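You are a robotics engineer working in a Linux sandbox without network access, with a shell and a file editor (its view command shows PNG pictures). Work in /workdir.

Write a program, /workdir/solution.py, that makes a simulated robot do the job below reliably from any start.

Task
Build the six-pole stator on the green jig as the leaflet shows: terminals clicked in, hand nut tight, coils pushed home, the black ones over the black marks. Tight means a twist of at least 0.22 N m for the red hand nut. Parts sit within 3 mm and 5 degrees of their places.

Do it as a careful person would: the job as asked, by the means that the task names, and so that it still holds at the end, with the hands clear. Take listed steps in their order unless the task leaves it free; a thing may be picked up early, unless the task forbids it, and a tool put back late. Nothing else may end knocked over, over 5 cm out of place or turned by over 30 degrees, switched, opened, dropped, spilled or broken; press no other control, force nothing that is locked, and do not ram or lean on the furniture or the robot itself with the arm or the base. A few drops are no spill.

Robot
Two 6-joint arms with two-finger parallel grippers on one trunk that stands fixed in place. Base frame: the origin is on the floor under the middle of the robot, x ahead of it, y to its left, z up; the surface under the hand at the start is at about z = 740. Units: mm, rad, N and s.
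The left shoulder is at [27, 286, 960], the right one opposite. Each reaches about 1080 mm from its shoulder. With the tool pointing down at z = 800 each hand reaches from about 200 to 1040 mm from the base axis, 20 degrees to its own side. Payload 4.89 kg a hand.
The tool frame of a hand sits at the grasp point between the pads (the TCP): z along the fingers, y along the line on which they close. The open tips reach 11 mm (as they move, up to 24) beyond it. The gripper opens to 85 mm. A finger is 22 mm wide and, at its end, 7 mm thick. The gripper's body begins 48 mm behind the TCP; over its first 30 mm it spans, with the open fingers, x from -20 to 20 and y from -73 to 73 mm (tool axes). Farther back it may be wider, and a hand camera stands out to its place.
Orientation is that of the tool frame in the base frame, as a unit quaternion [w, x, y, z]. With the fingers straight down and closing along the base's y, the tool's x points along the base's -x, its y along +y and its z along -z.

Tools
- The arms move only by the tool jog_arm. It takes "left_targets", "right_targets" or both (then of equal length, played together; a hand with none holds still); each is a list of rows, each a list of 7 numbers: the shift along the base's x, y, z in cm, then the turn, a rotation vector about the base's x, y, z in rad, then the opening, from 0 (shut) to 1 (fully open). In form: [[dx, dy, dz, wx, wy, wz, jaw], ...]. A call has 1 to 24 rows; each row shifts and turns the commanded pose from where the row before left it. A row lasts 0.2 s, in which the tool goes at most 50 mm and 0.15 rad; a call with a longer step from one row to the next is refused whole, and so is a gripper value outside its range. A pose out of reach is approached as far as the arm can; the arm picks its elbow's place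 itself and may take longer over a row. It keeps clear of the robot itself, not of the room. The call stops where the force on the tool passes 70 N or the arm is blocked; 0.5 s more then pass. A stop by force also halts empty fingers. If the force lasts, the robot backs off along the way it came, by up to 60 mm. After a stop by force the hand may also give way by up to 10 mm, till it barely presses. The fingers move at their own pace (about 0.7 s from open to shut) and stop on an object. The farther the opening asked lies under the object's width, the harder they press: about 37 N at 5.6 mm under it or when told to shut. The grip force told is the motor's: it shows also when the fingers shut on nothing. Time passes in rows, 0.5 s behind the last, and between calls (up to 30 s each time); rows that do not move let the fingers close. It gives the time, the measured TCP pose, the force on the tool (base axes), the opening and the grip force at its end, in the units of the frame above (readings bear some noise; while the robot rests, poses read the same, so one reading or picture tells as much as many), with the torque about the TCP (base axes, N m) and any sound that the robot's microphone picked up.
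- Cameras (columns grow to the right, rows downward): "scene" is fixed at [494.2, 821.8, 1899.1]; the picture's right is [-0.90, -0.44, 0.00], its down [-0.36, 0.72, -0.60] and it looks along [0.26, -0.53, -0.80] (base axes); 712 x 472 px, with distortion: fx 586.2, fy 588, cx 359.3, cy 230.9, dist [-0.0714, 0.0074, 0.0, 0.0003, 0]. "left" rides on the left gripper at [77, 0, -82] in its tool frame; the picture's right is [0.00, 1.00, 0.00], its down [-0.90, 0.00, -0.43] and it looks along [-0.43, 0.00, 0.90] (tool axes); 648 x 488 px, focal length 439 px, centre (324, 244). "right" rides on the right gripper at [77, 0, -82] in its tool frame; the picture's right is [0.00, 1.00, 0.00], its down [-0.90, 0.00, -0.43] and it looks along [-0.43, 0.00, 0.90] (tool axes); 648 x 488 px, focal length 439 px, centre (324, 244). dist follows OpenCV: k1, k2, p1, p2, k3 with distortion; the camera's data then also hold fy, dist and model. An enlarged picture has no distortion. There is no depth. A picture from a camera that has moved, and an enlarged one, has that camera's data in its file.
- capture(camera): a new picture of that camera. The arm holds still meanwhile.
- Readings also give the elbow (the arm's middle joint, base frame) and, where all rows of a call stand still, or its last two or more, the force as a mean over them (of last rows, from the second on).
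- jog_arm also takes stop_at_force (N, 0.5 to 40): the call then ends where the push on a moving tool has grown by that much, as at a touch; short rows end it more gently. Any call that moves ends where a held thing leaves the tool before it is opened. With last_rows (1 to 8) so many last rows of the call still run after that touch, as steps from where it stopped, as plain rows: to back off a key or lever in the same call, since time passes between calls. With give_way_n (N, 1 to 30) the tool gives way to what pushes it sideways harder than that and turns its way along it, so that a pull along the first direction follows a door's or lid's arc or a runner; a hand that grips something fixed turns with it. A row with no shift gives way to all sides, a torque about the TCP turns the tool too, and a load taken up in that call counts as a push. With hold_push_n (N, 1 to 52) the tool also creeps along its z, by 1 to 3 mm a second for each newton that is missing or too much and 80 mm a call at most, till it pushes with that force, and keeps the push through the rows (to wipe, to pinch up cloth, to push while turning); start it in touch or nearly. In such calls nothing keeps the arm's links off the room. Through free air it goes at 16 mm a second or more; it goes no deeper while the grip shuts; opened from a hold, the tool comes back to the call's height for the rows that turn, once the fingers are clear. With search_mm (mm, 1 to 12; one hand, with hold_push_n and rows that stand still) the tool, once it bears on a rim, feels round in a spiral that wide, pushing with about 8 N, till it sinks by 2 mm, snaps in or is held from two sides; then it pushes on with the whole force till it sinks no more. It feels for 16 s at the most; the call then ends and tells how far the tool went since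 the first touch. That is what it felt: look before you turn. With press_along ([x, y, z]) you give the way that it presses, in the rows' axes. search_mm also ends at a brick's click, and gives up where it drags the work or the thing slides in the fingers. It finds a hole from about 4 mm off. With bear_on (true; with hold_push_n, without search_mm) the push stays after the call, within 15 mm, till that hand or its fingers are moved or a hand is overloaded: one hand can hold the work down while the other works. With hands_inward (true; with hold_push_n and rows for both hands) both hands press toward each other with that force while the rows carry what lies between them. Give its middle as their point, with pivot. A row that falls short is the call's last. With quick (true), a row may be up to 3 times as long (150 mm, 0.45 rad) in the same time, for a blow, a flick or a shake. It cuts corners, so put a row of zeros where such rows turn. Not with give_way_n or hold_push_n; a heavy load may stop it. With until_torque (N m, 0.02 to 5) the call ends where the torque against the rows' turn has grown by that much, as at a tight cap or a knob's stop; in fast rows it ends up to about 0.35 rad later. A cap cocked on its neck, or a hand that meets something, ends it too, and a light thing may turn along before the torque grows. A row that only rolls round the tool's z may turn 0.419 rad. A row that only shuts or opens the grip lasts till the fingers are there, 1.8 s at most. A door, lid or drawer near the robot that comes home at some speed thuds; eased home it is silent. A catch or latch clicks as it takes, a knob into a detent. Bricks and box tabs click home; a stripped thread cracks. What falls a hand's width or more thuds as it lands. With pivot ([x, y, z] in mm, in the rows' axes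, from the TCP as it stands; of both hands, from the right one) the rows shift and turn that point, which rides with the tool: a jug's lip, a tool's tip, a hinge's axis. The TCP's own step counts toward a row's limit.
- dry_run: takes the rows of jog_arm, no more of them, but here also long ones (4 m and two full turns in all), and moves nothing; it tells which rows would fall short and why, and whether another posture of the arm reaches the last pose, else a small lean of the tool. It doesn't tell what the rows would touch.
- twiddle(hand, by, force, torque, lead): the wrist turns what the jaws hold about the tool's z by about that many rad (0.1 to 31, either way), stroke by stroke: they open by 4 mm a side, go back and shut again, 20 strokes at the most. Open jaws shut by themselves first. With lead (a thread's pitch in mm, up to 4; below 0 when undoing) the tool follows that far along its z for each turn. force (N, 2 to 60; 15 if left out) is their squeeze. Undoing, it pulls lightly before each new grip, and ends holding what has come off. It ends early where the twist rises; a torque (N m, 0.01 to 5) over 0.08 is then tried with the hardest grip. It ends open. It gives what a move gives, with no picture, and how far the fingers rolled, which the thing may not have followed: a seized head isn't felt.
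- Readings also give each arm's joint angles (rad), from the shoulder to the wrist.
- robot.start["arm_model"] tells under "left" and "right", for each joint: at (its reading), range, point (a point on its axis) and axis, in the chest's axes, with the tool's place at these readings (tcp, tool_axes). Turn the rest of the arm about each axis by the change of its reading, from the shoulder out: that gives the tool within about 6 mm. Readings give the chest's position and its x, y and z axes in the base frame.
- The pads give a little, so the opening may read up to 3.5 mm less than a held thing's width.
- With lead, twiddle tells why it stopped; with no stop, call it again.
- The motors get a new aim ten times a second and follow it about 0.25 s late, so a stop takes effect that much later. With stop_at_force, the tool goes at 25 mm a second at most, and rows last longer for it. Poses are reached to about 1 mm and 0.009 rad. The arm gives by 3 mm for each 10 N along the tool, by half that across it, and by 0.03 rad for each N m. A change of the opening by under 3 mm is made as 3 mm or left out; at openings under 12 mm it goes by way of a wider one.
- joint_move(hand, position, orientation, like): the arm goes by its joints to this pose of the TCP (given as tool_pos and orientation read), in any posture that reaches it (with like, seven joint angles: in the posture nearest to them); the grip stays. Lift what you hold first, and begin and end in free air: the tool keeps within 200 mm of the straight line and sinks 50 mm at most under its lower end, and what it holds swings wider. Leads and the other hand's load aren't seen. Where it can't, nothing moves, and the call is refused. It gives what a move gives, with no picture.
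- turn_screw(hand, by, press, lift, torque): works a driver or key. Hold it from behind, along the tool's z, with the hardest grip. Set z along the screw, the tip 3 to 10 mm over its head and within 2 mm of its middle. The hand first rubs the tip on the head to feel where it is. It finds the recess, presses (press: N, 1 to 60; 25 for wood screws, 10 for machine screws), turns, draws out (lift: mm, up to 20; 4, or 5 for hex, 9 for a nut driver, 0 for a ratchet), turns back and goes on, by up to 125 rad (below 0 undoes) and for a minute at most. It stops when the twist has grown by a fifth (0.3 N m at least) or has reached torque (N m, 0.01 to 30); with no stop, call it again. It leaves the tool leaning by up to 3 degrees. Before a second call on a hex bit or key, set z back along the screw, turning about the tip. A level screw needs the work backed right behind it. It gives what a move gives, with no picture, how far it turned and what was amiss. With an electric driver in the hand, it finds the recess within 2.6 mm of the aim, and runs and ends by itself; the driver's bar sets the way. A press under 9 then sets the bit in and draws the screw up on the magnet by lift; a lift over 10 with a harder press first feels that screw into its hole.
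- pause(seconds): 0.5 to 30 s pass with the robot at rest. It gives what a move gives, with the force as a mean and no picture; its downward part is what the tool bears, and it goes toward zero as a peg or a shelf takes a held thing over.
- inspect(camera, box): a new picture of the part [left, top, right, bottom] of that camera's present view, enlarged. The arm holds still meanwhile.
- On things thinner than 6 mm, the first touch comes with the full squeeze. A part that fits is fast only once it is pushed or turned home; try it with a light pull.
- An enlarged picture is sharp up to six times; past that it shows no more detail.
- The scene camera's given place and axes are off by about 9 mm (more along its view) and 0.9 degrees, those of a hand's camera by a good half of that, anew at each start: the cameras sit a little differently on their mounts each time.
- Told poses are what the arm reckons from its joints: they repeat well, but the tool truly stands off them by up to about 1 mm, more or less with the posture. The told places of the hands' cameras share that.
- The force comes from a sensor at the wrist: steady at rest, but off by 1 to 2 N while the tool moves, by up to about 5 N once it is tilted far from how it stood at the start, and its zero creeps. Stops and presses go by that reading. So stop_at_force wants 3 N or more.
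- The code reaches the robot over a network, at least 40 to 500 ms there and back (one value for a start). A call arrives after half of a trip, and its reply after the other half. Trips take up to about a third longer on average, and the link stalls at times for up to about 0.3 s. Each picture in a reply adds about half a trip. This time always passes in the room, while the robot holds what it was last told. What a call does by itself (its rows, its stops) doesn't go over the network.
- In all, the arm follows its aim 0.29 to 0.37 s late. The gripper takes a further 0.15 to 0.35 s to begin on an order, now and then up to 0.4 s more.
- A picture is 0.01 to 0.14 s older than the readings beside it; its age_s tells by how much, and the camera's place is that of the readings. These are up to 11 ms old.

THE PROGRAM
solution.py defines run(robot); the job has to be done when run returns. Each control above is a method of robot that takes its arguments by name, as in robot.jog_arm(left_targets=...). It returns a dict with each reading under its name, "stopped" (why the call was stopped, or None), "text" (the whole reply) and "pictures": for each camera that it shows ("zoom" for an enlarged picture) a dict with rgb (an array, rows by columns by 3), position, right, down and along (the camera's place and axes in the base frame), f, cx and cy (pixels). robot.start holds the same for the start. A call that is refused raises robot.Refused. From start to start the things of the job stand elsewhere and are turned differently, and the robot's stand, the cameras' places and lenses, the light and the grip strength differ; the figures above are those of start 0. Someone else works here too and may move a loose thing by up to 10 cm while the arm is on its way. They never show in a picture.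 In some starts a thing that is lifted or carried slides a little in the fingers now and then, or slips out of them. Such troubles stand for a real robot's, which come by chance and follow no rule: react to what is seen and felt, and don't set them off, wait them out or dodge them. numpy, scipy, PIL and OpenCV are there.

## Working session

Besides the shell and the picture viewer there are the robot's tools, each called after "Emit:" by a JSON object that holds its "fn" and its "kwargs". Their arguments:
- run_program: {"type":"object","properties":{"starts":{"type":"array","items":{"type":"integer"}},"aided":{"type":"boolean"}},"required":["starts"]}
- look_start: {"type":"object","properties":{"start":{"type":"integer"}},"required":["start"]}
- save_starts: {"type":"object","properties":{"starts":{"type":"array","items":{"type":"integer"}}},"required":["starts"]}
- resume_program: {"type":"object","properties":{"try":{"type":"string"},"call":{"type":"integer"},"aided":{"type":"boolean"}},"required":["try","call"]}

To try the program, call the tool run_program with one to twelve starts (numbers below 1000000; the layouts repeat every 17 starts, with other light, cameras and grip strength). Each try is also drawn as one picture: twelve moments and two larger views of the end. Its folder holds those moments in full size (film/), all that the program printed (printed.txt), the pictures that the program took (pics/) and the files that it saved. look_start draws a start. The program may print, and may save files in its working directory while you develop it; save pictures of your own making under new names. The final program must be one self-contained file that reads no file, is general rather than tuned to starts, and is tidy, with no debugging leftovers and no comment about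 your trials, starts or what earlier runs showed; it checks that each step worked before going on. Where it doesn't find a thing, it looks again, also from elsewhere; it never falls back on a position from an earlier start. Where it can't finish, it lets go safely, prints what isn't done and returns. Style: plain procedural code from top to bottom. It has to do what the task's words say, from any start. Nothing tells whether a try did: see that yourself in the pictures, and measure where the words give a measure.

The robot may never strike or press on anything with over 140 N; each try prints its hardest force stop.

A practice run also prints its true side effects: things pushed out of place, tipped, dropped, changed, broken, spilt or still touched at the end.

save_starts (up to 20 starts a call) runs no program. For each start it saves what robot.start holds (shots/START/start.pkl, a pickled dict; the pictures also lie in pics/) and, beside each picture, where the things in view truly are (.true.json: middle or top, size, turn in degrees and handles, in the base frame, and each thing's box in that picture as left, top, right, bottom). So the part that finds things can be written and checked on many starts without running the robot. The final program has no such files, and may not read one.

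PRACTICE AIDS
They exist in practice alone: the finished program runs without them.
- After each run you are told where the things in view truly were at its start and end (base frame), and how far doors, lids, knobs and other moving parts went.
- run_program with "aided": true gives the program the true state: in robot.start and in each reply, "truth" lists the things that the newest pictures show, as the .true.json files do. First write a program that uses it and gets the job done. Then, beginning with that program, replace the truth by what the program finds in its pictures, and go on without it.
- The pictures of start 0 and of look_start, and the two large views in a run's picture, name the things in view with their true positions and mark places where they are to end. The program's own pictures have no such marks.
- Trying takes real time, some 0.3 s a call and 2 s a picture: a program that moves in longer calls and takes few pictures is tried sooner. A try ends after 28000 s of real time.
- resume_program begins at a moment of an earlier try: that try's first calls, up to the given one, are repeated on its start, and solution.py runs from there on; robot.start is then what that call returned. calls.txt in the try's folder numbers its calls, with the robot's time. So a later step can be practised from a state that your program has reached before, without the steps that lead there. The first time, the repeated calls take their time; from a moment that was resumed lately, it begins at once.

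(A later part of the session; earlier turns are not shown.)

```bash
cd /workdir && cat src/f_find.py
```

```text
# ----------------------------------------------------------------------------
# Finding the fixtures and the loose parts. A part is a dict of kind and pose.
# ----------------------------------------------------------------------------

def middle_of(part):
    return place(part["T"], MIDDLES[part["kind"]])


def slabs_of(parts):
    return [piece for part in parts for piece in moved_slabs(SHAPES[part["kind"]]["slabs"], part["T"])]


def jig_slabs():
    return moved_slabs(JIG["slabs"], cell["jig"])


def add_fixture(shape, T):
    cell["fixtures"] += moved_slabs(shape["slabs"], T)


def top_of(piece):
    return place(inverse(piece["back"]), piece["high"])[2]


def ground_under(point):
    """The point of the table, or of a low fixture on it, that lies under this one."""
    tops = [top_of(piece) for piece in cell["fixtures"] if outline_distance(piece, *place(piece["back"], point)[:2]) < 0]
    return np.r_[point[:2], max([cell["table"]] + [top for top in tops if top < cell["table"] + PEDESTAL_HEIGHT + 1])]


def covered(view, slabs, point, margin=1.0):
    """Whether the line of sight through the point, down to the table, meets one of the slabs."""
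    end = point_at(view, project(view, point)[0], cell["table"])
    return hidden(slabs, end[None], view["T"][:3, 3], margin)[0]


def find_fixtures(views):
    """Adds the jig, the leaflet and the racks to the things to keep clear of."""
    add_fixture(JIG, cell["jig"])
    level, flat = pose((0, 0, cell["table"])), (8, 8, 0.5, 0.001, 0.001, 0.05)
    leaflets = []
    for view in views:
        red, green, blue = table_relative(view).transpose(2, 0, 1)
        for point, area in blobs(view, (green > 1.35 * red) & (green > 1.1 * blue), cell["table"] + 44):
            if 600 < area < 5000 and not covered(view, cell["fixtures"], point):
                facing = shifted(level, point * [1, 1, 0]) @ spin(math.atan2(point[1], point[0]))
                guesses = [facing @ spin(a * DEG) @ pose((-22, y, 0)) for a in range(-36, 37, 4) for y in (121, -40)]
                leaflets += seek(view, LEAFLET, guesses, 30, 2.5)[:1]
    leaflets.sort(key=lambda result: -result[0])
    T, share = best_of(fit(views, LEAFLET, T, flat, (8, 5, 3, 2), most=200) for _, T in leaflets[:4])
    if share > 0.35:
        add_fixture(LEAFLET, T)
    racks = [(score, T, view) for view in views
             for score, T in sweep(view, RACK, [level @ spin(a * DEG) for a in range(0, 180, 10)], 3.0, 2)[:6]]
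    for _, T, view in sorted(racks, key=lambda result: -result[0])[:14]:
        if not covered(view, cell["fixtures"], T[:3, 3]):
            T, share = fit(views, RACK, T, flat, (4, 3, 2, 1.2), cell["fixtures"], most=200)
            if share > 0.45:
                add_fixture(RACK, T)


def rest_poses(kind, at, step):
    return [resting(kind, up, a * DEG, at) for up, period in RESTS[kind] for a in np.arange(0, max(period, 1), step)]


def colour_patches(view):
    """For each coloured kind, its pixels and the least and most area that it shows."""
    red, green, blue = table_relative(view).transpose(2, 0, 1)
    hue = (green - blue) / np.maximum(red - blue, 1e-3)
    warm = (red > 1.35 * blue) & (red > 0.2) & (red > green)
    grey = cv2.resize(green, None, fx=0.25, fy=0.25, interpolation=cv2.INTER_AREA)
    around = cv2.resize(cv2.medianBlur(np.clip(100 * grey, 0, 255).astype(np.uint8), 25), green.shape[::-1]) / 100
    copper = warm & (hue > 0.26) & (hue < 0.52)
    return [("plate", warm & (hue > 0.1) & (hue < 0.36) & (red < 2.5 * blue), 600, 2200),
            ("nut", warm & (hue < 0.14), 300, 1600),
            ("copper coil", copper & (red > 2.7 * blue), 70, 900),
            ("black coil", (green < 0.5 * around) & (red < 1.2 * blue) & (green < 1.15 * blue), 130, 1100),
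            ("terminal", warm & (hue > 0.52) & (hue < 0.85) & (red > 1.5 * blue), 50, 230),
            ("rivet", copper, 45, 200)]


def coil_kind(view, T):
    """Tells a coil's kind by the colour of its winding; None if that doesn't show."""
    spots = np.array([(x, 12.7 * y + 6 * z * s, 13.9 * z + 6 * y * s) for x in (-5, 0, 5) for s in (-1, 0, 1)
                      for y, z in ((1, 0), (-1, 0), (0, 1), (0, -1))])
    pixels = project(view, place(T, spots))[0]
    shown = in_frame(view, pixels) & ~hidden(slabs_of([dict(kind="black coil", T=T)]) + view["fingers"],
                                             place(T, spots), view["T"][:3, 3])
    red, green, blue = table_relative(view)[tuple(np.round(pixels[shown]).astype(int).T[::-1])].T
    if np.sum(red > 1.8 * blue) > max(2, 0.3 * len(red)):
        return "copper coil"
    return "black coil" if np.sum((green < 0.6) & (red < 1.3 * blue)) > max(3, 0.6 * len(red)) else None


def parts_in(view, kinds):
    """The loose parts of these kinds that a whole view shows, roughly placed."""
    found = []
    cover = [piece for piece in cell["fixtures"] if top_of(piece) > cell["table"] + 15] + slabs_of(cell["built"])

    def is_free(point, margin=1.0):
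        return (math.dist(point, cell["jig"][:3, 3]) < 600 and in_frame(view, project(view, point)[0], 12)
                and not covered(view, cover + view["fingers"], point, margin))

    def weigh(kind, guesses, least):
        T, share = best_of(fit([view], SHAPES[kind], T, (3, 3, 0.5, 0.01, 0.01, 0.1), (SIZES[kind] / 10 + 0.5, 1.5, 1.0),
                               cover, most=200) for T in guesses)
        kind = coil_kind(view, T) if share > least and "coil" in kind else kind
        if share > least and kind:
            found.append(dict(kind=kind, T=T, share=share))
            cover.extend(slabs_of(found[-1:]))

    def sweep_for(kind, up, height, grain, least):
        yaws = range(0, 60, 6) if kind == "pack" else range(0, 1 if up is Z else 180, 10)
        guesses = [resting(kind, up, a * DEG, (cell["table"] + height) * Z) for a in yaws]
        for score, T in sweep(view, SHAPES[kind], guesses, grain, 4)[:12]:
            if score > 0.1 and is_free(place(T, MIDDLES[kind]), 15):
                weigh(kind, [T], least)

    for part in cell["parts"]:
        if is_free(middle_of(part)):
            weigh(part["kind"], [part["T"]], 0.75)
    for height in (PEDESTAL_HEIGHT, 0) if "pack" in kinds else ():
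        sweep_for("pack", Z, height, 3.0, 0.6)
    for kind, mask, least, most in colour_patches(view):
        for point, area in blobs(view, mask, cell["table"] + 14):
            if kind in kinds and least < area < most and is_free(point, 15 if kind == "plate" else 1):
                at = np.r_[point[:2], cell["table"] + PEDESTAL_HEIGHT] if kind == "plate" else ground_under(point)
                results = seek(view, SHAPES[kind], rest_poses(kind, at, 15), 0.5 * SIZES[kind] + 8, max(0.9, SIZES[kind] / 16))
                weigh(kind, [T for _, T in results[:3]], 0.68 if kind == "black coil" else 0.55)
    for up in (Z, X) if "collar" in kinds else ():
        sweep_for("collar", up, 0, 1.5, 0.5 if up is Z else 0.65)
    return found


def overlap(a, b):
    if math.dist(middle_of(a)[:2], middle_of(b)[:2]) < max(9, 0.55 * SIZES[a["kind"]], 0.55 * SIZES[b["kind"]]):
        return True
    return clearance(slabs_of([a]), place(b["T"], POINTS[b["kind"]][::5]), 1.0) < -2.0


def merit(part):
    """A large shape that fits is surer than a small one."""
    return part["share"] + 0.2 * math.log(SIZES[part["kind"]])


def notice(view, kinds):
    """Enters what the view shows in the list of loose parts, and comes to doubt what it should show but doesn't."""
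    seen = parts_in(view, kinds)
    for part in list(seen):
        rivals = [old for old in cell["parts"] if overlap(old, part)]
        if all(merit(part) > merit(old) - 0.15 * (old["kind"] == part["kind"]) for old in rivals):
            forget(*rivals)
            cell["parts"].append(part)
        seen += [old for old in rivals if old["kind"] == part["kind"]]
    for old in list(cell["parts"]):
        if not any(old is part for part in seen) and in_plain_sight(view, middle_of(old), SIZES[old["kind"]]):
            old["share"] -= 0.2
            if old["share"] < 0.35:
                forget(old)


def in_plain_sight(view, point, size):
    pixel, depth = project(view, point)
    return depth < 450 and in_frame(view, pixel, 20 + size * view["f"] / depth) and not covered(view, view["fingers"], point, 10)


def forget(*parts):
    cell["parts"] = [part for part in cell["parts"] if not any(part is gone for gone in parts)]


def survey():
    views = [view_from_above(np.r_[cell["jig"][:2, 3] + spot, cell["table"]]) for spot in OVERVIEW]
    views = [view for view in views if view]
    find_fixtures(views)
    while views:
        notice(views.pop(0), SHAPES)
    for part in cell["parts"]:
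        if part["kind"] in ("pack", "plate"):
            add_fixture(PEDESTAL, pose(np.r_[part["T"][:2, 3], cell["table"]]))


# ----------------------------------------------------------------------------
# Close looks.
# ----------------------------------------------------------------------------

def keyed(views, kind, T):
    """Of the turns that look alike, the one that has the keyway where the views show it."""
    if kind not in ("pack", "plate"):
        return T
    top = pose((0, 0, POINTS[kind][:, 2].max()))
    turns = [T @ spin(a * DEG) for a in range(0, 360, RESTS[kind][0][1])]
    return max(turns, key=lambda P: fit(views, KEYWAY, P @ top, [0.05] * 3 + [0.001] * 3, (0.3,))[1])


def work_slabs():
    return jig_slabs() + slabs_of(cell["built"])


def cover_slabs():
    """What may hide a loose part: the work and the loose parts that are fairly sure."""
    return work_slabs() + slabs_of([part for part in cell["parts"] if part["share"] > 0.7])


def plausible(kind, T):
    """Whether the part, at this pose, stays out of the table and the work."""
    points = place(T, POINTS[kind][::3])
    return points[:, 2].min() > cell["table"] - 4 and clearance(work_slabs(), points, 1.0) > -2.5


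def in_sight(part, eye):
    """The share of the part that the work doesn't hide from this eye."""
    points = POINTS[part["kind"]][::len(POINTS[part["kind"]]) // 100]
    return 1 - hidden(work_slabs(), place(part["T"], points) + Z, eye).mean()


def viewpoints(part, first=None):
    """Hands and poses from which the part shows well, best first; given a first one, those that add another side."""
    point, options = middle_of(part), []
    usual = "left" if part["kind"] != "terminal" and reachable("left", pose(point, DOWN), 0.96) else nearer_hand(point)
    for hand in first[:1] if first else HANDS:
        for lean in (0.0, 0.45):
            for swing in (0.0, 0.6, -0.6, 1.3, -1.3, 2.0, -2.0, 2.7, -2.7):
                T = viewing_pose(hand, point, 235, 0.0, lean, swing * (1 if hand == "left" else -1))
                if T is None or place(T, gripper_points(FULL_OPENING))[:, 2].min() < cell["table"] + 60:
                    continue
                eye = camera_pose(hand, T)[:3, 3]
                worth = in_sight(part, eye) - 0.05 * abs(swing) - 0.1 * lean - 0.2 * (hand != usual)
                if first:
                    worth += 2 * min(0.53, np.linalg.norm(unit(eye - point) - unit(camera_pose(*first)[:3, 3] - point)))
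                options.append((worth, hand, T))
    return [option[1:] for option in sorted(options, key=lambda option: -option[0])]


def go_to_view(part, first=None):
    """Takes a hand to a good viewpoint. Returns that, or None if it gets to none."""
    return next((option for option in viewpoints(part, first)[:3] if travel(*option, FULL_OPENING)), None)


def any_poses(kind, middle):
    """Poses about a middle for all ways in which the part can lie, propped up or not."""
    most, step = {"pack": (56, 8), "plate": (60, 10), "nut": (180, 15), "rivet": (180, 15), "terminal": (180, 15)}.get(kind, (90, 15))
    period = 1 if kind in ("rivet", "terminal", "collar") else RESTS[kind][0][1]
    turns = [turn(tilt * DEG * heading(toward)) @ turn(yaw * DEG * Z) for tilt in range(0, most + 1, step)
             for toward in np.linspace(0, 2 * math.pi, 1 + round(300 / step * math.sin(tilt * DEG)), endpoint=False)
             for yaw in range(0, period, 6 if kind == "pack" else 15)]
    return [pose(middle - R @ MIDDLES[kind], R) for R in turns]


def triangulated(views, kind, T, cover):
    """Fits the pose to the first view, slides it along the line of sight to where the second shows it, and fits both.

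    The two cameras' told places disagree a little, so the second is shifted to agree with the first.
    """
    shape, reach = SHAPES[kind], (1.2, 0.7, 0.4, 0.3)
    sight = turn_between(Z, unit(place(T, MIDDLES[kind]) - views[0]["T"][:3, 3]))
    T, share = fit(views[:1], shape, T, (2, 2, SIZES[kind] / 15, 0.07, 0.07, 0.1), (1.8, *reach), cover, sight, 300)
    if len(views) < 2 or share < 0.4:
        return T, share
    first, second = [unit(place(T, MIDDLES[kind]) - view["T"][:3, 3]) for view in views]
    across = unit(np.cross(first, second))
    guesses = [shifted(T, first * along + across * aside) for along in np.arange(-22, 23, 1.0) for aside in (-1, 0, 1)]
    for _, P in seek(views[1], shape, guesses, 0.4, 0.6, cover)[:1]:
        axes = np.array([first, across, np.cross(first, across)]).T
        P = fit(views[1:], shape, P, (3, 1, 0.01, 0.003, 0.003, 0.003), reach, cover, axes, 300)[0]
        aside = across * ((P - T)[:3, 3] @ across)
        agreed = dict(views[1], T=shifted(views[1]["T"], -aside))
        return fit([views[0], agreed], shape, shifted(P, -aside), (2, 2, 2, 0.1, 0.1, 0.1), reach, cover)
    return T, 0.0


def pose_in(views, kind, guesses, cover, tries):
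    """The pose near one of the guesses that best fits the views, and how well. The first guess is always tried."""
    results = seek(views[0], SHAPES[kind], guesses, 9, SIZES[kind] / 25, cover)
    fits = [triangulated(views, kind, T, cover) for T in guesses[:1] + [T for _, T in results[:tries]]]
    return best_of((T, share) for T, share in fits if plausible(kind, T))


def settled(kind, T):
    """The pose made to rest on the ground if it nearly does, and how much higher the part was seen."""
    middle = place(T, MIDDLES[kind])
    for up, _ in RESTS[kind]:
        if abs(up[2]) < 0.9 and kind in ("rivet", "terminal", "collar"):
            up = unit(T[2, :3] * [1, 1, 0]) * up[0] + up[2] * Z
        if T[2, :3] @ up > math.cos(4 * DEG):
            R = turn_between(T[:3, :3] @ up, Z) @ T[:3, :3]
            T = pose(middle - R @ MIDDLES[kind], R)
    rise = place(T, POINTS[kind])[:, 2].min() - ground_under(middle)[2]
    return (shifted(T, -rise * Z), rise) if -4.0 < rise < 2.0 else (T, 0.0)


def examine(part):
    """Looks at a part from two sides. Returns it with its true pose, or None if it isn't there."""
    kind, point, guesses = part["kind"], middle_of(part), [part["T"]]
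    first = go_to_view(part)
    if first is None:
        forget(part)
        return None
    notice(look(first[0]), SHAPES)
    part = min([old for old in cell["parts"] if old["kind"] == kind and math.dist(middle_of(old), point) < 30] or [part],
               key=lambda old: math.dist(middle_of(old), point))
    forget(part)
    point = middle_of(part)
    views = [look(first[0], point, SIZES[kind] + 10)]
    if go_to_view(part, first):
        views.append(look(first[0], point, SIZES[kind] + 10))
    floor = np.r_[point[:2], place(part["T"], POINTS[kind])[:, 2].min()]
    guesses += [part["T"]] + rest_poses(kind, floor, 4 if kind == "pack" else 10)
    T, share = pose_in(views, kind, guesses, cover_slabs(), 4)
    if share < 0.72:
        T, share = best_of([(T, share), pose_in(views, kind, any_poses(kind, point), cover_slabs(), 14)])
    if share < 0.55:
        return None
    T, rise = settled(kind, keyed(views, kind, T))
    part = dict(kind="coil" in kind and coil_kind(views[0], T) or kind, T=T, rise=rise, share=1.0)
    forget(*[old for old in cell["parts"] if old["share"] < 0.8 and overlap(old, part)])
    cell["parts"].append(part)
    return part if part["kind"] == kind else None


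# ----------------------------------------------------------------------------
# Finding a part that has fallen on or by the work, by comparing three views
# with those that were taken from the same places after the last step.
# ----------------------------------------------------------------------------

def views_of_work():
    """A view, or None, from each of three sides."""
    poses = [viewing_pose("left", cell["jig"][:3, 3], 280, roll) for roll in (-2.1, 0.0, 2.1)]
    return [look("left") if T is not None and travel("left", T, FULL_OPENING) else None for T in poses]


def change_map(view, earlier):
    """For each pixel, from -1 to 1, how surely it shows something else than in the earlier view; shadows count little."""
    size = view["rgb"].shape[1::-1]
    here = np.float32(rectangle(0.2, 0.8, 0.2, 0.8) * size)
    there = np.float32(project(earlier, [point_at(view, pixel, cell["table"] + 25) for pixel in here])[0])
    old = cv2.warpPerspective(smooth_image(earlier), cv2.getPerspectiveTransform(there, here), size, borderMode=cv2.BORDER_REPLICATE)
    old, new = np.log(old + 10), np.log(smooth_image(view) + 10)
    old += np.median(new[::5, ::5] - old[::5, ::5], axis=(0, 1))
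    change = new - np.clip(new, cv2.erode(old, None), cv2.dilate(old, None))
    light = change.mean(2)
    return np.clip(np.ptp(change, axis=2) / 0.07 + np.maximum(light / 0.12, -light / 0.25) - 1, -1, 1)


def cells_of(chart, points):
    """Flat indices of the chart's cells that the points fall into, and their depths."""
    pixels, depth = project(chart, points)
    rows, columns = chart["change"].shape
    return np.clip(pixels[..., 1], 0, rows - 1).astype(int) * columns + np.clip(pixels[..., 0], 0, columns - 1).astype(int), depth


def shown_cells(chart, points):
    """The cell that shows each point; the blank first one for those that are hidden."""
    cells, depth = cells_of(chart, points)
    return cells * ((depth < chart["depth"][cells] + 0.5) & (points[..., 2] > cell["table"] - 1))


def change_chart(view, earlier, kind, grain):
    """The change map in cells of this grain, with a blank rim, and how far off the work is in each cell.

    A part hardly shows against a built one of its own kind, so no change there tells nothing.
    """
    scale = seek_scale(view, cell["jig"][:3, 3], grain)
    change = np.pad(cv2.resize(change_map(view, earlier), None, fx=scale, fy=scale, interpolation=cv2.INTER_AREA), 1)
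    chart = dict(T=view["T"], f=view["f"] * scale, centre=(view["centre"] + 0.5) * scale + 1, change=change)
    rays = (np.argwhere(np.ones(change.shape))[:, ::-1] + 0.5 - chart["centre"]) / chart["f"]
    behind_fingers = hidden(view["fingers"], place(view["T"], 300 * np.c_[rays, np.ones(len(rays))]), view["T"][:3, 3], 1.5)
    chart["depth"] = np.where(behind_fingers, 0.0, 1e4)
    np.minimum.at(chart["depth"], *cells_of(chart, body_points(work_slabs(), 0.7 * grain)))
    for part in cell["built"]:
        if part["kind"] == kind:
            cells = shown_cells(chart, body_points(slabs_of([part]), 0.7 * grain))
            change.flat[cells] = np.maximum(change.flat[cells], 0)
    return chart


def changed_places(charts, size):
    """Up to three places about the jig where the charts agree that something of this size has come or gone."""
    steps = np.arange(-150, 150, 3.0)
    points = np.stack(np.meshgrid(steps, steps, np.arange(2, 100, 3.0)), -1) + np.r_[cell["jig"][:2, 3], cell["table"]]
    votes = np.array([chart["change"].flat[shown_cells(chart, points)] for chart in charts])
    weight = gaussian_filter(np.maximum(votes.sum(0), 0) ** 3 * (votes.min(0) > -0.5), size / 6, mode="constant")
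    places = []
    while len(places) < 3 and weight.max() > 0.02:
        places.append(points.reshape(-1, 3)[weight.argmax()])
        weight[np.linalg.norm((points - places[-1]) * (1, 1, 0.5), axis=-1) < 1.2 * size + 10] = 0
    return places


def outline_scores(charts, body, turns, middles):
    """For each turn and middle, how much more changed than unchanged area the body covers in the charts."""
    points = body @ turns.transpose(0, 2, 1) + middles[:, None]
    total = 0
    for chart in charts:
        cells = np.sort(shown_cells(chart, points), axis=1)
        total = total + (chart["change"].flat[cells] * (np.diff(cells, prepend=0) > 0)).sum(1)
    return total


def poses_by_outline(charts, kind, body, middle):
    """Poses near a middle at which the part best covers what has changed, as (score, pose), best first."""
    chance, size, batches = np.random.default_rng(0), SIZES[kind], round(0.4 * SIZES[kind])
    turns = np.resize([T[:3, :3] for T in any_poses(kind, middle)], (batches, 500, 3, 3))
    middles = middle + chance.normal(size=(batches, 500, 3)) * (1 + size / 8) * (1, 1, 2)
    scores = np.concatenate([outline_scores(charts, body, *batch) for batch in zip(turns, middles)])
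    results = []
    for k in np.argsort(-scores)[:24]:
        R, point = turns.reshape(-1, 3, 3)[k], middles.reshape(-1, 3)[k]
        for spread in np.geomspace(1, 0.12, 10):
            steps = chance.normal(size=(24, 6)) * np.linspace(0, spread, 24)[:, None]
            near = Rotation.from_rotvec(steps[:, :3] * 4 / size).as_matrix() @ R, point + steps[:, 3:] * (2 + size / 8)
            score = outline_scores(charts, body, *near)
            R, point = near[0][score.argmax()], near[1][score.argmax()]
        results.append((score.max(), pose(point - R @ MIDDLES[kind], R)))
    return sorted(results, key=lambda result: -result[0])


def poses_by_edges(views, kind, middle):
    """The poses about a middle, ranked by how well their edges show in all of the views."""
    totals = {T[:3, :3].tobytes(): [0.0, T] for T in any_poses(kind, middle)}
    for view in views:
        for score, T in seek(view, SHAPES[kind], [T for _, T in totals.values()], 3 + SIZES[kind] / 10,
                             max(0.8, SIZES[kind] / 18), work_slabs()):
            totals[T[:3, :3].tobytes()][0] += score
    return [T for _, T in sorted(totals.values(), key=lambda result: -result[0])]


def stray_at(views, charts, kind, body, middle):
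    """The pose near a changed place that best fits both outline and edges, and how well."""
    def refined(guesses):
        for T in guesses:
            T, share = fit(views, SHAPES[kind], T, (3, 3, 3, 0.15, 0.15, 0.15), (3.5, 2.5, 1.8, 1.2, 0.8, 0.6), work_slabs(), most=300)
            score = outline_scores(charts, body, T[None, :3, :3], place(T, MIDDLES[kind])[None])[0]
            yield T, share * np.clip(score / max(outlines[0][0], 40), 0, 1) * (1 if plausible(kind, T) else 0.5)

    outlines = poses_by_outline(charts, kind, body, middle)
    best = best_of(refined([T for _, T in outlines[:6]] + poses_by_edges(views, kind, place(outlines[0][1], MIDDLES[kind]))[:10]))
    return best_of([best, *refined([shifted(best[0], rise * Z) for rise in (-6, -3, 0, 3, 6)])])


def strays_in(pairs, kind):
    """Likely poses, best first, of a part that shows in the views and not in the earlier ones paired with them."""
    spacing = (len(body_points(SHAPES[kind]["slabs"], 1.0)) / 600) ** (1 / 3)
    body = body_points(SHAPES[kind]["slabs"], spacing) - MIDDLES[kind]
    charts = [change_chart(view, earlier, kind, 1.3 * spacing) for view, earlier in pairs]
    fits = [stray_at([view for view, _ in pairs], charts, kind, body, middle) for middle in changed_places(charts, SIZES[kind])]
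    return [T for T, worth in sorted(fits, key=lambda result: -result[1]) if worth > 0.2]


def stray_on_work(kind):
    """Looks for a part that lies, in whatever way, on or by the work. Returns it, or None."""
    pairs = [(view, earlier) for view, earlier in zip(views_of_work(), cell["record"]) if view and earlier]
    for T in strays_in(pairs, kind) if pairs else ():
        part = examine(dict(kind=kind, T=T))
        if part:
            return part
    return None


# ----------------------------------------------------------------------------
# Searching for a part that was moved, dropped or overlooked.
# ----------------------------------------------------------------------------

def vantage_points(lead):
    """Point, distance, lean and swing of the views to take in search of a part: about a lead, or all over the table."""
    if lead is not None:
        lead = np.r_[lead[:2], cell["table"]]
        return ([(lead, 330, 0.0, 0.0), (lead, 280, 0.5, 0.7), (lead, 280, 0.5, -0.7)]
                + [(lead + 140 * way, 330, 0.0, 0.0) for way in headings(45, 90)])
    middle = np.r_[cell["jig"][:2, 3], cell["table"]]
    return ([(middle + (x, y, 0), 390, 0.0, 0.0) for x, y in OVERVIEW]
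            + [(middle + (x * side, y, 0), 300, 0.3, 0.5 * side) for y, side in zip(range(470, -600, -170), [1, -1] * 4)
               for x in (-260, -90, 80, 250)])


def search(kind, lead=None):
    """Looks until it has found a further part of this kind. Returns it, or None."""
    known = [middle_of(part) for part in cell["parts"] if part["kind"] == kind]
    by_jig = lead is not None and math.dist(lead[:2], cell["jig"][:2, 3]) < 130
    for count, vantage in enumerate(vantage_points(lead)):
        part = stray_on_work(kind) if count == (0 if by_jig else 3) else None
        if part:
            return part
        view = view_from_above(*vantage)
        if view:
            notice(view, SHAPES)
        for part in sorted((part for part in cell["parts"] if part["kind"] == kind), key=lambda part: -part["share"]):
            if all(math.dist(middle_of(part), old) > 12 for old in known):
                known.append(middle_of(part))
                part = examine(part)
                if part:
                    return part
    return None


def find_part(kind):
    """The next part of this kind, looked at closely; one that has gone astray comes first. None if there is none."""
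    lead, cell["lead"] = cell["lead"], None
    part = None if lead is None else search(kind, lead)
    for _ in range(8):
        known = [part for part in cell["parts"] if part["kind"] == kind]
        if part or not known:
            break
        part = examine(max(known, key=lambda part: part["share"]))
    return part or search(kind)
```

```bash
cd /workdir && cat src/h_handle.py src/i_build.py
```

```text
# ----------------------------------------------------------------------------
# Picking up, handing over and setting down. A hold names a hand, its grip,
# the opening that it needs and the pose T of the part.
# ----------------------------------------------------------------------------

HOVER = 30.0


def holding(hold):
    width = hold["grip"]["width"]
    return arms[hold["hand"]]["hold"] is not None and width - 5.5 < opening_of(hold["hand"]) < width + 3


def grasp(hold):
    arms[hold["hand"]]["hold"] = hold
    set_opening(hold["hand"], 0)
    return holding(hold)


def release(hand, opening):
    arms[hand]["hold"] = None
    set_opening(hand, opening)


def feel_to(hand, waypoints, force=5.0, step=1.5):
    """Moves slowly until it feels this force. Returns how far it stays short of the last waypoint."""
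    way = unit((waypoints[-1] - (waypoints[-2] if len(waypoints) > 1 else arms[hand]["aim"]))[:3, 3])
    jog(hand, waypoints, step=step, stop_at_force=force)
    return (waypoints[-1] - tool_pose(hand))[:3, 3] @ way


def pick_up(part, hold):
    """Takes a last look, comes down on the part, grips and lifts it. Returns whether the hand holds it."""
    hand, kind, G = hold["hand"], part["kind"], hold["grip"]["G"]
    T = shifted(hold["T"], 0.5 * part["rise"] * Z)
    forget(part)
    cell["lead"] = middle_of(part)
    if not travel(hand, shifted(T @ G, HOVER * Z), hold["opening"]):
        cell["failed"].append(T @ G)
        return False
    view = look(hand, place(T, MIDDLES[kind]), SIZES[kind] + 6)
    cover = slabs_of(cell["built"] + [old for old in cell["parts"] if old["share"] > 0.7]) + jig_slabs()
    T, share = fit([view], SHAPES[kind], T, (2, 2, 0.3, 0.003, 0.003, 0.05), cover=cover)
    if share < 0.5:
        cell["failed"].append(T @ G)
        return False
    sync(hand)
    short = feel_to(hand, [shifted(T @ G, (HOVER - 8) * Z), T @ G], step=2.0)
    if short < 2.5 and cell["reply"]["stopped"]:
        move_by(hand, 0.8 * Z)
    if short < 2.5 and grasp(hold) and feel_to(hand, [shifted(arms[hand]["aim"], HOVER * Z)], 15.0, 5.0) < 5 and holding(hold):
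        cell["lead"] = None
        return True
    cell["failed"].append(T @ G)
    if arms[hand]["hold"]:
        feel_to(hand, [T @ G], step=2.0)
    let_go(hold)
    return False


def nudge(part, hand, start, end):
    """Pushes a part, which can't be gripped where it lies, with the shut fingers."""
    forget(part)
    cell["lead"] = middle_of(part) + (end - start)[:3, 3]
    back = pose((0, 0, -45))
    if travel(hand, start @ back, 0.0):
        if feel_to(hand, [start], 4.0, 2.0) < 4:
            feel_to(hand, [end], 10.0, 3.0)
        jog(hand, [arms[hand]["aim"] @ back], step=5.0, stop_at_force=10.0)


def held_pose(view, kind, G):
    """Where the view shows the part in the fingers, and how well; it may have slid or swung between the pads."""
    axes, T = view["tool"][:3, :3], view["tool"] @ inverse(G)
    spread = (2.0, 0.4, 1.0, 0.02, 0.08, 0.03)
    best = fit([view], SHAPES[kind], T, spread, axes=axes)
    if best[1] < 0.7:
        pads = view["tool"] @ pose((0, 0, tip_reach(opening_of(view["hand"])) - 3))
        guesses = [pads @ pose((0, 0, z), turn(a * DEG * Y)) @ inverse(pads) @ T for a in range(-48, 49, 6) for z in (0, 4)]
        results = seek(view, SHAPES[kind], guesses, 8, SIZES[kind] / 25, plane=axes[:, 2])
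        best = best_of([best] + [fit([view], SHAPES[kind], T, (3, 0.4, 3, 0.02, 0.08, 0.03), axes=axes) for _, T in results[:4]])
    return best


def true_grip(hold, kind):
    """Looks at the part in the fingers. Returns the grip as it is, or None if the part doesn't show there."""
    hand, G = hold["hand"], hold["grip"]["G"]
    view = look(hand, place(tool_pose(hand) @ inverse(G), MIDDLES[kind]), SIZES[kind] + 8)
    T, share = held_pose(view, kind, G)
    return inverse(T) @ view["tool"] if share > 0.5 else None


def let_go(hold):
    release(hold["hand"], hold["opening"])
    move_by(hold["hand"], HOVER * Z)
    sync(hold["hand"])


def set_down(kind, hold):
    """Carries the part to the hold's pose on the table and lets it go, unless it is lost on the way."""
    hand, G = hold["hand"], hold["grip"]["G"]
    if not travel(hand, shifted(hold["T"] @ G, HOVER * Z)) or not arms[hand]["hold"]:
        return
    seen = true_grip(hold, kind)
    T = hold["T"] @ G
    if seen is not None and gap(seen, G)[1] < 0.3 and reachable(hand, hold["T"] @ seen):
        T = hold["T"] @ seen
    sync(hand)
    feel_to(hand, [shifted(T, (HOVER - 8) * Z), shifted(T, (-1.0 if seen is not None else -8.0) * Z)], 4.0, 2.0)
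    if arms[hand]["hold"]:
        let_go(hold)
        cell["parts"].append(dict(kind=kind, T=hold["T"], share=1.01))


def free_hands(kind):
    """Sets down what a hand still holds."""
    for hand in HANDS:
        for up in (SET_DOWN[kind] + [Z]) * 2:
            hold = arms[hand]["hold"]
            end = hold and best_hold(hand, hold["grip"], set_down_poses(kind, up, free_spot(None)), surroundings(), -3.0)
            if end:
                set_down(kind, end)


def hand_over(kind, give, meeting, take):
    """Passes the part from one hand to the other. Returns whether the other has it."""
    giver, taker = give["hand"], take["hand"]
    T, G = meeting["T"], meeting["grip"]["G"]
    arrived = travel(giver, T @ give["grip"]["G"], height=90.0)
    held = true_grip(give, kind) if arrived and holding(give) else None
    if held is None:
        return False
    T = tool_pose(giver) @ inverse(held)
    if not travel(taker, T @ G @ pose((0, 0, -60)), take["grip"]["width"] + 12) or not holding(give):
        return False
    fingers = finger_slabs(tool_pose(giver), opening_of(giver))
    for distance in (24, 10):
        jog(taker, [T @ G @ pose((0, 0, -distance))], step=10.0, rest=2)
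        view = look(taker, place(T, MIDDLES[kind]), 18)
        guesses = [P for _, P in seek(view, SHAPES[kind], [T], 4, 0.3, fingers, T[:3, 2])]
        T, share = best_of(fit([view], SHAPES[kind], P, (1.5, 1.5, 1.5, 0.02, 0.02, 0.02), cover=fingers) for P in guesses + [T])
        sync(taker)
    taken = share > 0.5 and holding(give) and feel_to(taker, [T @ G @ pose((0, 0, -6)), T @ G]) < 2.0
    taken = taken and grasp(take)
    if taken:
        release(giver, give["grip"]["width"] + 10)
        move_by(giver, -50 * tool_pose(giver)[:3, 2])
    else:
        release(taker, take["grip"]["width"] + 12)
        move_by(taker, -60 * tool_pose(taker)[:3, 2])
    return taken


# ----------------------------------------------------------------------------
# Building. A step gives a part's seat in the jig's frame, the way in the seat's
# frame from which it comes, and at what distances it is let go and first meets
# the work.
# ----------------------------------------------------------------------------

NUT_TORQUE = 0.3


def steps():
    def step(kind, seat, release, entry, way=Z):
        return dict(kind=kind, seat=seat, release=release, entry=entry, way=way)

    return ([step("pack", pose(k * PACK_HEIGHT * Z), 2.0, MANDREL_TOP - k * PACK_HEIGHT) for k in range(3)]
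            + [step("rivet", pose(hole + (STACK_TOP - 20) * Z), 9.0, 20.0) for hole in RIVET_HOLES]
            + [step("plate", pose(STACK_TOP * Z), 0.0, MANDREL_TOP - STACK_TOP)]
            + [step("terminal", pose(hole + (PLATE_TOP - 5) * Z), 0.0, 5.0) for hole in TERMINAL_HOLES]
            + [step("collar", pose(PLATE_TOP * Z), 6.0, STUD_TOP - PLATE_TOP),
               step("nut", pose(COLLAR_TOP * Z), STUD_TOP - COLLAR_TOP - 2, STUD_TOP - COLLAR_TOP)]
            + [step("copper coil" if angle % 180 else "black coil", spin(angle * DEG) @ pose((38, 0, STACK_TOP / 2)), 7.0, 25.0, X)
               for angle in (0, 180, 60, 120, 240, 300)])


def seat_in(view, step, cover):
    """The step's seat as this view shows the work that is to take the part."""
    taker = {"rivet": "pack", "terminal": "plate", "black coil": "pack", "copper coil": "pack"}.get(step["kind"])
    base = [part for part in cell["built"] if part["kind"] == taker][-1:]
    shape, T = (SHAPES[taker], base[0]["T"]) if base else (JIG, cell["jig"])
    cover = cover + slabs_of([part for part in cell["built"] if not base or part is not base[0]])
    cover += jig_slabs() if base else []
    found, share = fit([view], shape, T, (1.0, 1.0, 0.5, 0.002, 0.002, 0.02 if base else 0.005), (1.6, 1.0, 0.6, 0.4, 0.3), cover)
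    return (found @ inverse(T) if share > 0.4 else np.eye(4)) @ cell["jig"] @ step["seat"]


def line_up(step, hold):
    """Brings the part just before its seat, by looking at both. Returns the tool's pose for the seated part."""
    hand, kind = hold["hand"], step["kind"]
    variant = pose(-step["way"] * step["release"]) @ inverse(cell["jig"] @ step["seat"]) @ hold["T"]
    before = pose(step["way"] * (step["entry"] + 4.0))
    seat, G = cell["jig"] @ step["seat"], hold["grip"]["G"]
    arrived = travel(hand, lifted(seat @ before @ variant @ G, TRAVEL_HEIGHT))
    G = true_grip(hold, kind) if arrived and holding(hold) else None
    if G is None:
        return None
    sync(hand)
    for attempt in range(4):
        target = seat @ before @ variant @ G
        if not reachable(hand, target, 0.995):
            return None
        rise = max(0.0, arms[hand]["aim"][2, 3] - target[2, 3]) if attempt == 0 else 0.0
        if feel_to(hand, [shifted(target, rise * Z), target], 6.0, 5.0) > 3.0 or not holding(hold):
            return None
        view = look(hand, place(seat, MIDDLES[kind] + step["way"] * step["entry"] * 0.7), max(SIZES[kind] + 12, 34))
        T, share = held_pose(view, kind, G)
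        if share < 0.45:
            return None
        G = inverse(T) @ view["tool"]
        seat = seat_in(view, step, slabs_of([dict(kind=kind, T=T)]))
        sync(hand)
        miss = inverse(seat @ before @ variant) @ T
        if np.linalg.norm(np.cross(miss[:3, 3], variant[:3, :3].T @ step["way"])) < 1.2 and gap(miss, np.eye(4))[1] < 2.5 * DEG:
            break
    return seat @ variant @ G


def way_of(step):
    return (cell["jig"] @ step["seat"])[:3, :3] @ step["way"]


def slide_in(step, hold):
    """Slides the held part on to where it can be let go. Returns whether it got there."""
    hand, way = hold["hand"], way_of(step)
    for attempt in range(3):
        seated = line_up(step, hold)
        if seated is None:
            return False
        beyond, force = {"terminal": (9.0, 26.0), "plate": (2.0, 6.0), "nut": (4.0, 4.0)}.get(step["kind"], (0.0, 8.0))
        short = feel_to(hand, [shifted(seated, way * (step["entry"] + 1.0)), shifted(seated, way * (step["release"] - beyond))],
                        force, 1.2) - beyond
        if not holding(hold):
            return False
        if short < (2.5 if step["kind"] == "nut" else 1.5):
            return True
        jog(hand, [shifted(seated, way * (step["entry"] + 4.0))], step=4.0)
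    return False


def seated_gap(hand, step):
    """How far the part is short of its seat and how askew, as the hand's camera sees it; None if it doesn't show there."""
    kind, nominal = step["kind"], cell["jig"] @ step["seat"]
    view = look(hand, place(nominal, MIDDLES[kind]), max(SIZES[kind] + 12, 34))
    seat = seat_in(view, step, slabs_of([dict(kind=kind, T=nominal)]))
    cover = slabs_of([part for part in cell["built"] if not np.allclose(part["T"], nominal)]) + jig_slabs()
    turns = spins(360) if kind != "nut" else [spin(a * DEG) for a in range(0, 60, 4)]
    guesses = [seat @ pose(step["way"] * d) @ S for d in np.arange(0, step["entry"], 1.5) for S in turns]
    spread = (*(0.3 + 1.2 * step["way"]), 0.02, 0.02, 0.03)
    results = seek(view, SHAPES[kind], guesses, 0.3, 0.4, cover)[:3]
    T, share = best_of(fit([view], SHAPES[kind], T, spread, (1.0, 0.6, 0.4, 0.3), cover, seat[:3, :3])
                       for T in guesses[:1] + [T for _, T in results])
    askew = math.acos(min(1.0, (T[:3, :3] @ step["way"]) @ (seat[:3, :3] @ step["way"])))
    return ((T - seat)[:3, 3] @ way_of(step), askew) if share > 0.55 else None


def look_at_seat(hand, step):
    """Like seated_gap, but goes on to look from other sides if the part doesn't show."""
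    seen = hand and seated_gap(hand, step)
    point = place(cell["jig"] @ step["seat"], MIDDLES[step["kind"]])
    for hand, swing in (("left", 0.0), ("right", 0.0)):
        T = not seen and viewing_pose(hand, point, 210, 0.0, 0.1, swing)
        if T is not None and not seen and travel(hand, T, FULL_OPENING):
            seen = seated_gap(hand, step)
    return seen


def tighten(hand):
    """Runs the nut down the stud and makes it tight. Returns whether the twist was reached."""
    arms[hand]["hold"] = None
    for _ in range(6):
        take_in(cell["robot"].twiddle(hand=hand, by=31, force=15, torque=NUT_TORQUE, lead=1.25))
        sync(hand)
        arms[hand]["opening"] = opening_of(hand)
        if cell["reply"]["stopped"]:
            return "torque asked" in cell["reply"]["stopped"]
    return False


def press_home(step, short):
    """Pushes a coil along its pole, with the fingers astride the pole, or another part down. Returns the hand or None."""
    kind, seat, way = step["kind"], cell["jig"] @ step["seat"], way_of(step)
    if "coil" in kind:
        opening, force, pushes = 16.0, 32.0, [pose((21, 0, tip_reach(16) - 4), DOWN) @ S for S in spins(180)]
    else:
        top = POINTS[kind][:, 2].max()
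        opening, force = {"pack": (62.0, 10.0), "plate": (38.0, 10.0), "collar": (14.0, 10.0), "rivet": (0.0, 12.0)}.get(kind, (0.0, 30.0))
        pushes = [spin(a * DEG) @ pose((0, 0, top + tip_reach(opening)), DOWN) for a in range(30, 390, 60 if kind == "pack" else 30)]
    fixed = surroundings()[0]
    options = [(clearance(fixed, place(seat @ G, gripper_points(opening)), 3.0) - 0.3 * abs(posture(hand, seat @ G)[1]), hand, G)
               for hand in HANDS for G in pushes if reachable(hand, seat @ G) and reachable(hand, shifted(seat @ G, way * (short + 6)))]
    if not options:
        return None
    _, hand, G = max(options, key=lambda option: option[0] + (option[1] == "left"))
    if travel(hand, shifted(seat @ G, way * (short + 6)), opening, JIG_HEIGHT + 70):
        feel_to(hand, [shifted(seat @ G, -way * force * (0.25 if "coil" in kind else 0.5))], force, 1.2)
        jog(hand, [shifted(seat @ G, way * 4)], step=1.5)
    move_by(hand, (HOVER + 10) * Z)
    sync(hand)
    return hand


def finish(step, hand, snaps):
    """Looks whether the part sits, and presses it home if it doesn't. Returns whether it does in the end."""
    kind = step["kind"]
    for pressed in range(3):
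        seen = look_at_seat(hand, step)
        if not seen:
            return False
        short, askew = seen
        if kind == "terminal" and cell["snaps"] == snaps and not pressed:
            short = max(short, 3.0)
        if short < (2.3 if kind == "rivet" or pressed == 2 else 1.2) and askew < (4.5 if pressed == 2 else 3) * DEG:
            return True
        hand = pressed < 2 and kind != "nut" and press_home(step, max(short, 1.0))
        if not hand:
            return False


def seat_part(step, hold):
    """Brings the held part into its seat and makes it fast. Returns whether it sits."""
    hand, kind, snaps = hold["hand"], step["kind"], cell["snaps"]
    if not slide_in(step, hold):
        if arms[hand]["hold"]:
            cell["failed"].append(hold["T"] @ hold["grip"]["G"])
            return False
        fell_in = kind != "nut" and math.dist(cell["lead"][:2], (cell["jig"] @ step["seat"])[:2, 3]) < 35
        return fell_in and finish(step, None, snaps)
    tight = kind != "nut" or tighten(hand)
    let_go(hold)
    cell["lead"] = cell["jig"][:3, 3]
    if "coil" in kind:
        hand = press_home(step, step["release"]) or hand
    return finish(step, hand, snaps) and tight


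def do_step(step):
    """Finds a part for the step and builds it in, trying anew after any mishap. Returns whether it sits."""
    kind = step["kind"]
    for attempt in range(14):
        part = find_part(kind)
        if part is None:
            return False
        use, how = plan(part, step)
        if use is None:
            part["share"] = 0.6 - 0.01 * attempt
        elif use == "nudge":
            nudge(part, *how)
        elif pick_up(part, how[0]):
            if use == "shift":
                set_down(kind, how[1])
            elif (len(how) == 2 or hand_over(kind, *how)) and seat_part(step, how[-1]):
                cell["built"].append(dict(kind=kind, T=cell["jig"] @ step["seat"]))
                cell.update(lead=None, failed=[])
                return True
        free_hands(kind)
    return False


def run(robot):
    set_up(robot)
    if not locate_jig():
        print("Not done: the jig wasn't found.")
        return
    survey()
    for step in steps():
        if not do_step(step):
            print("Not done:", step["kind"])
            break
    else:
        print("The stator is built.")
    for hand in HANDS:
        park(hand)
```

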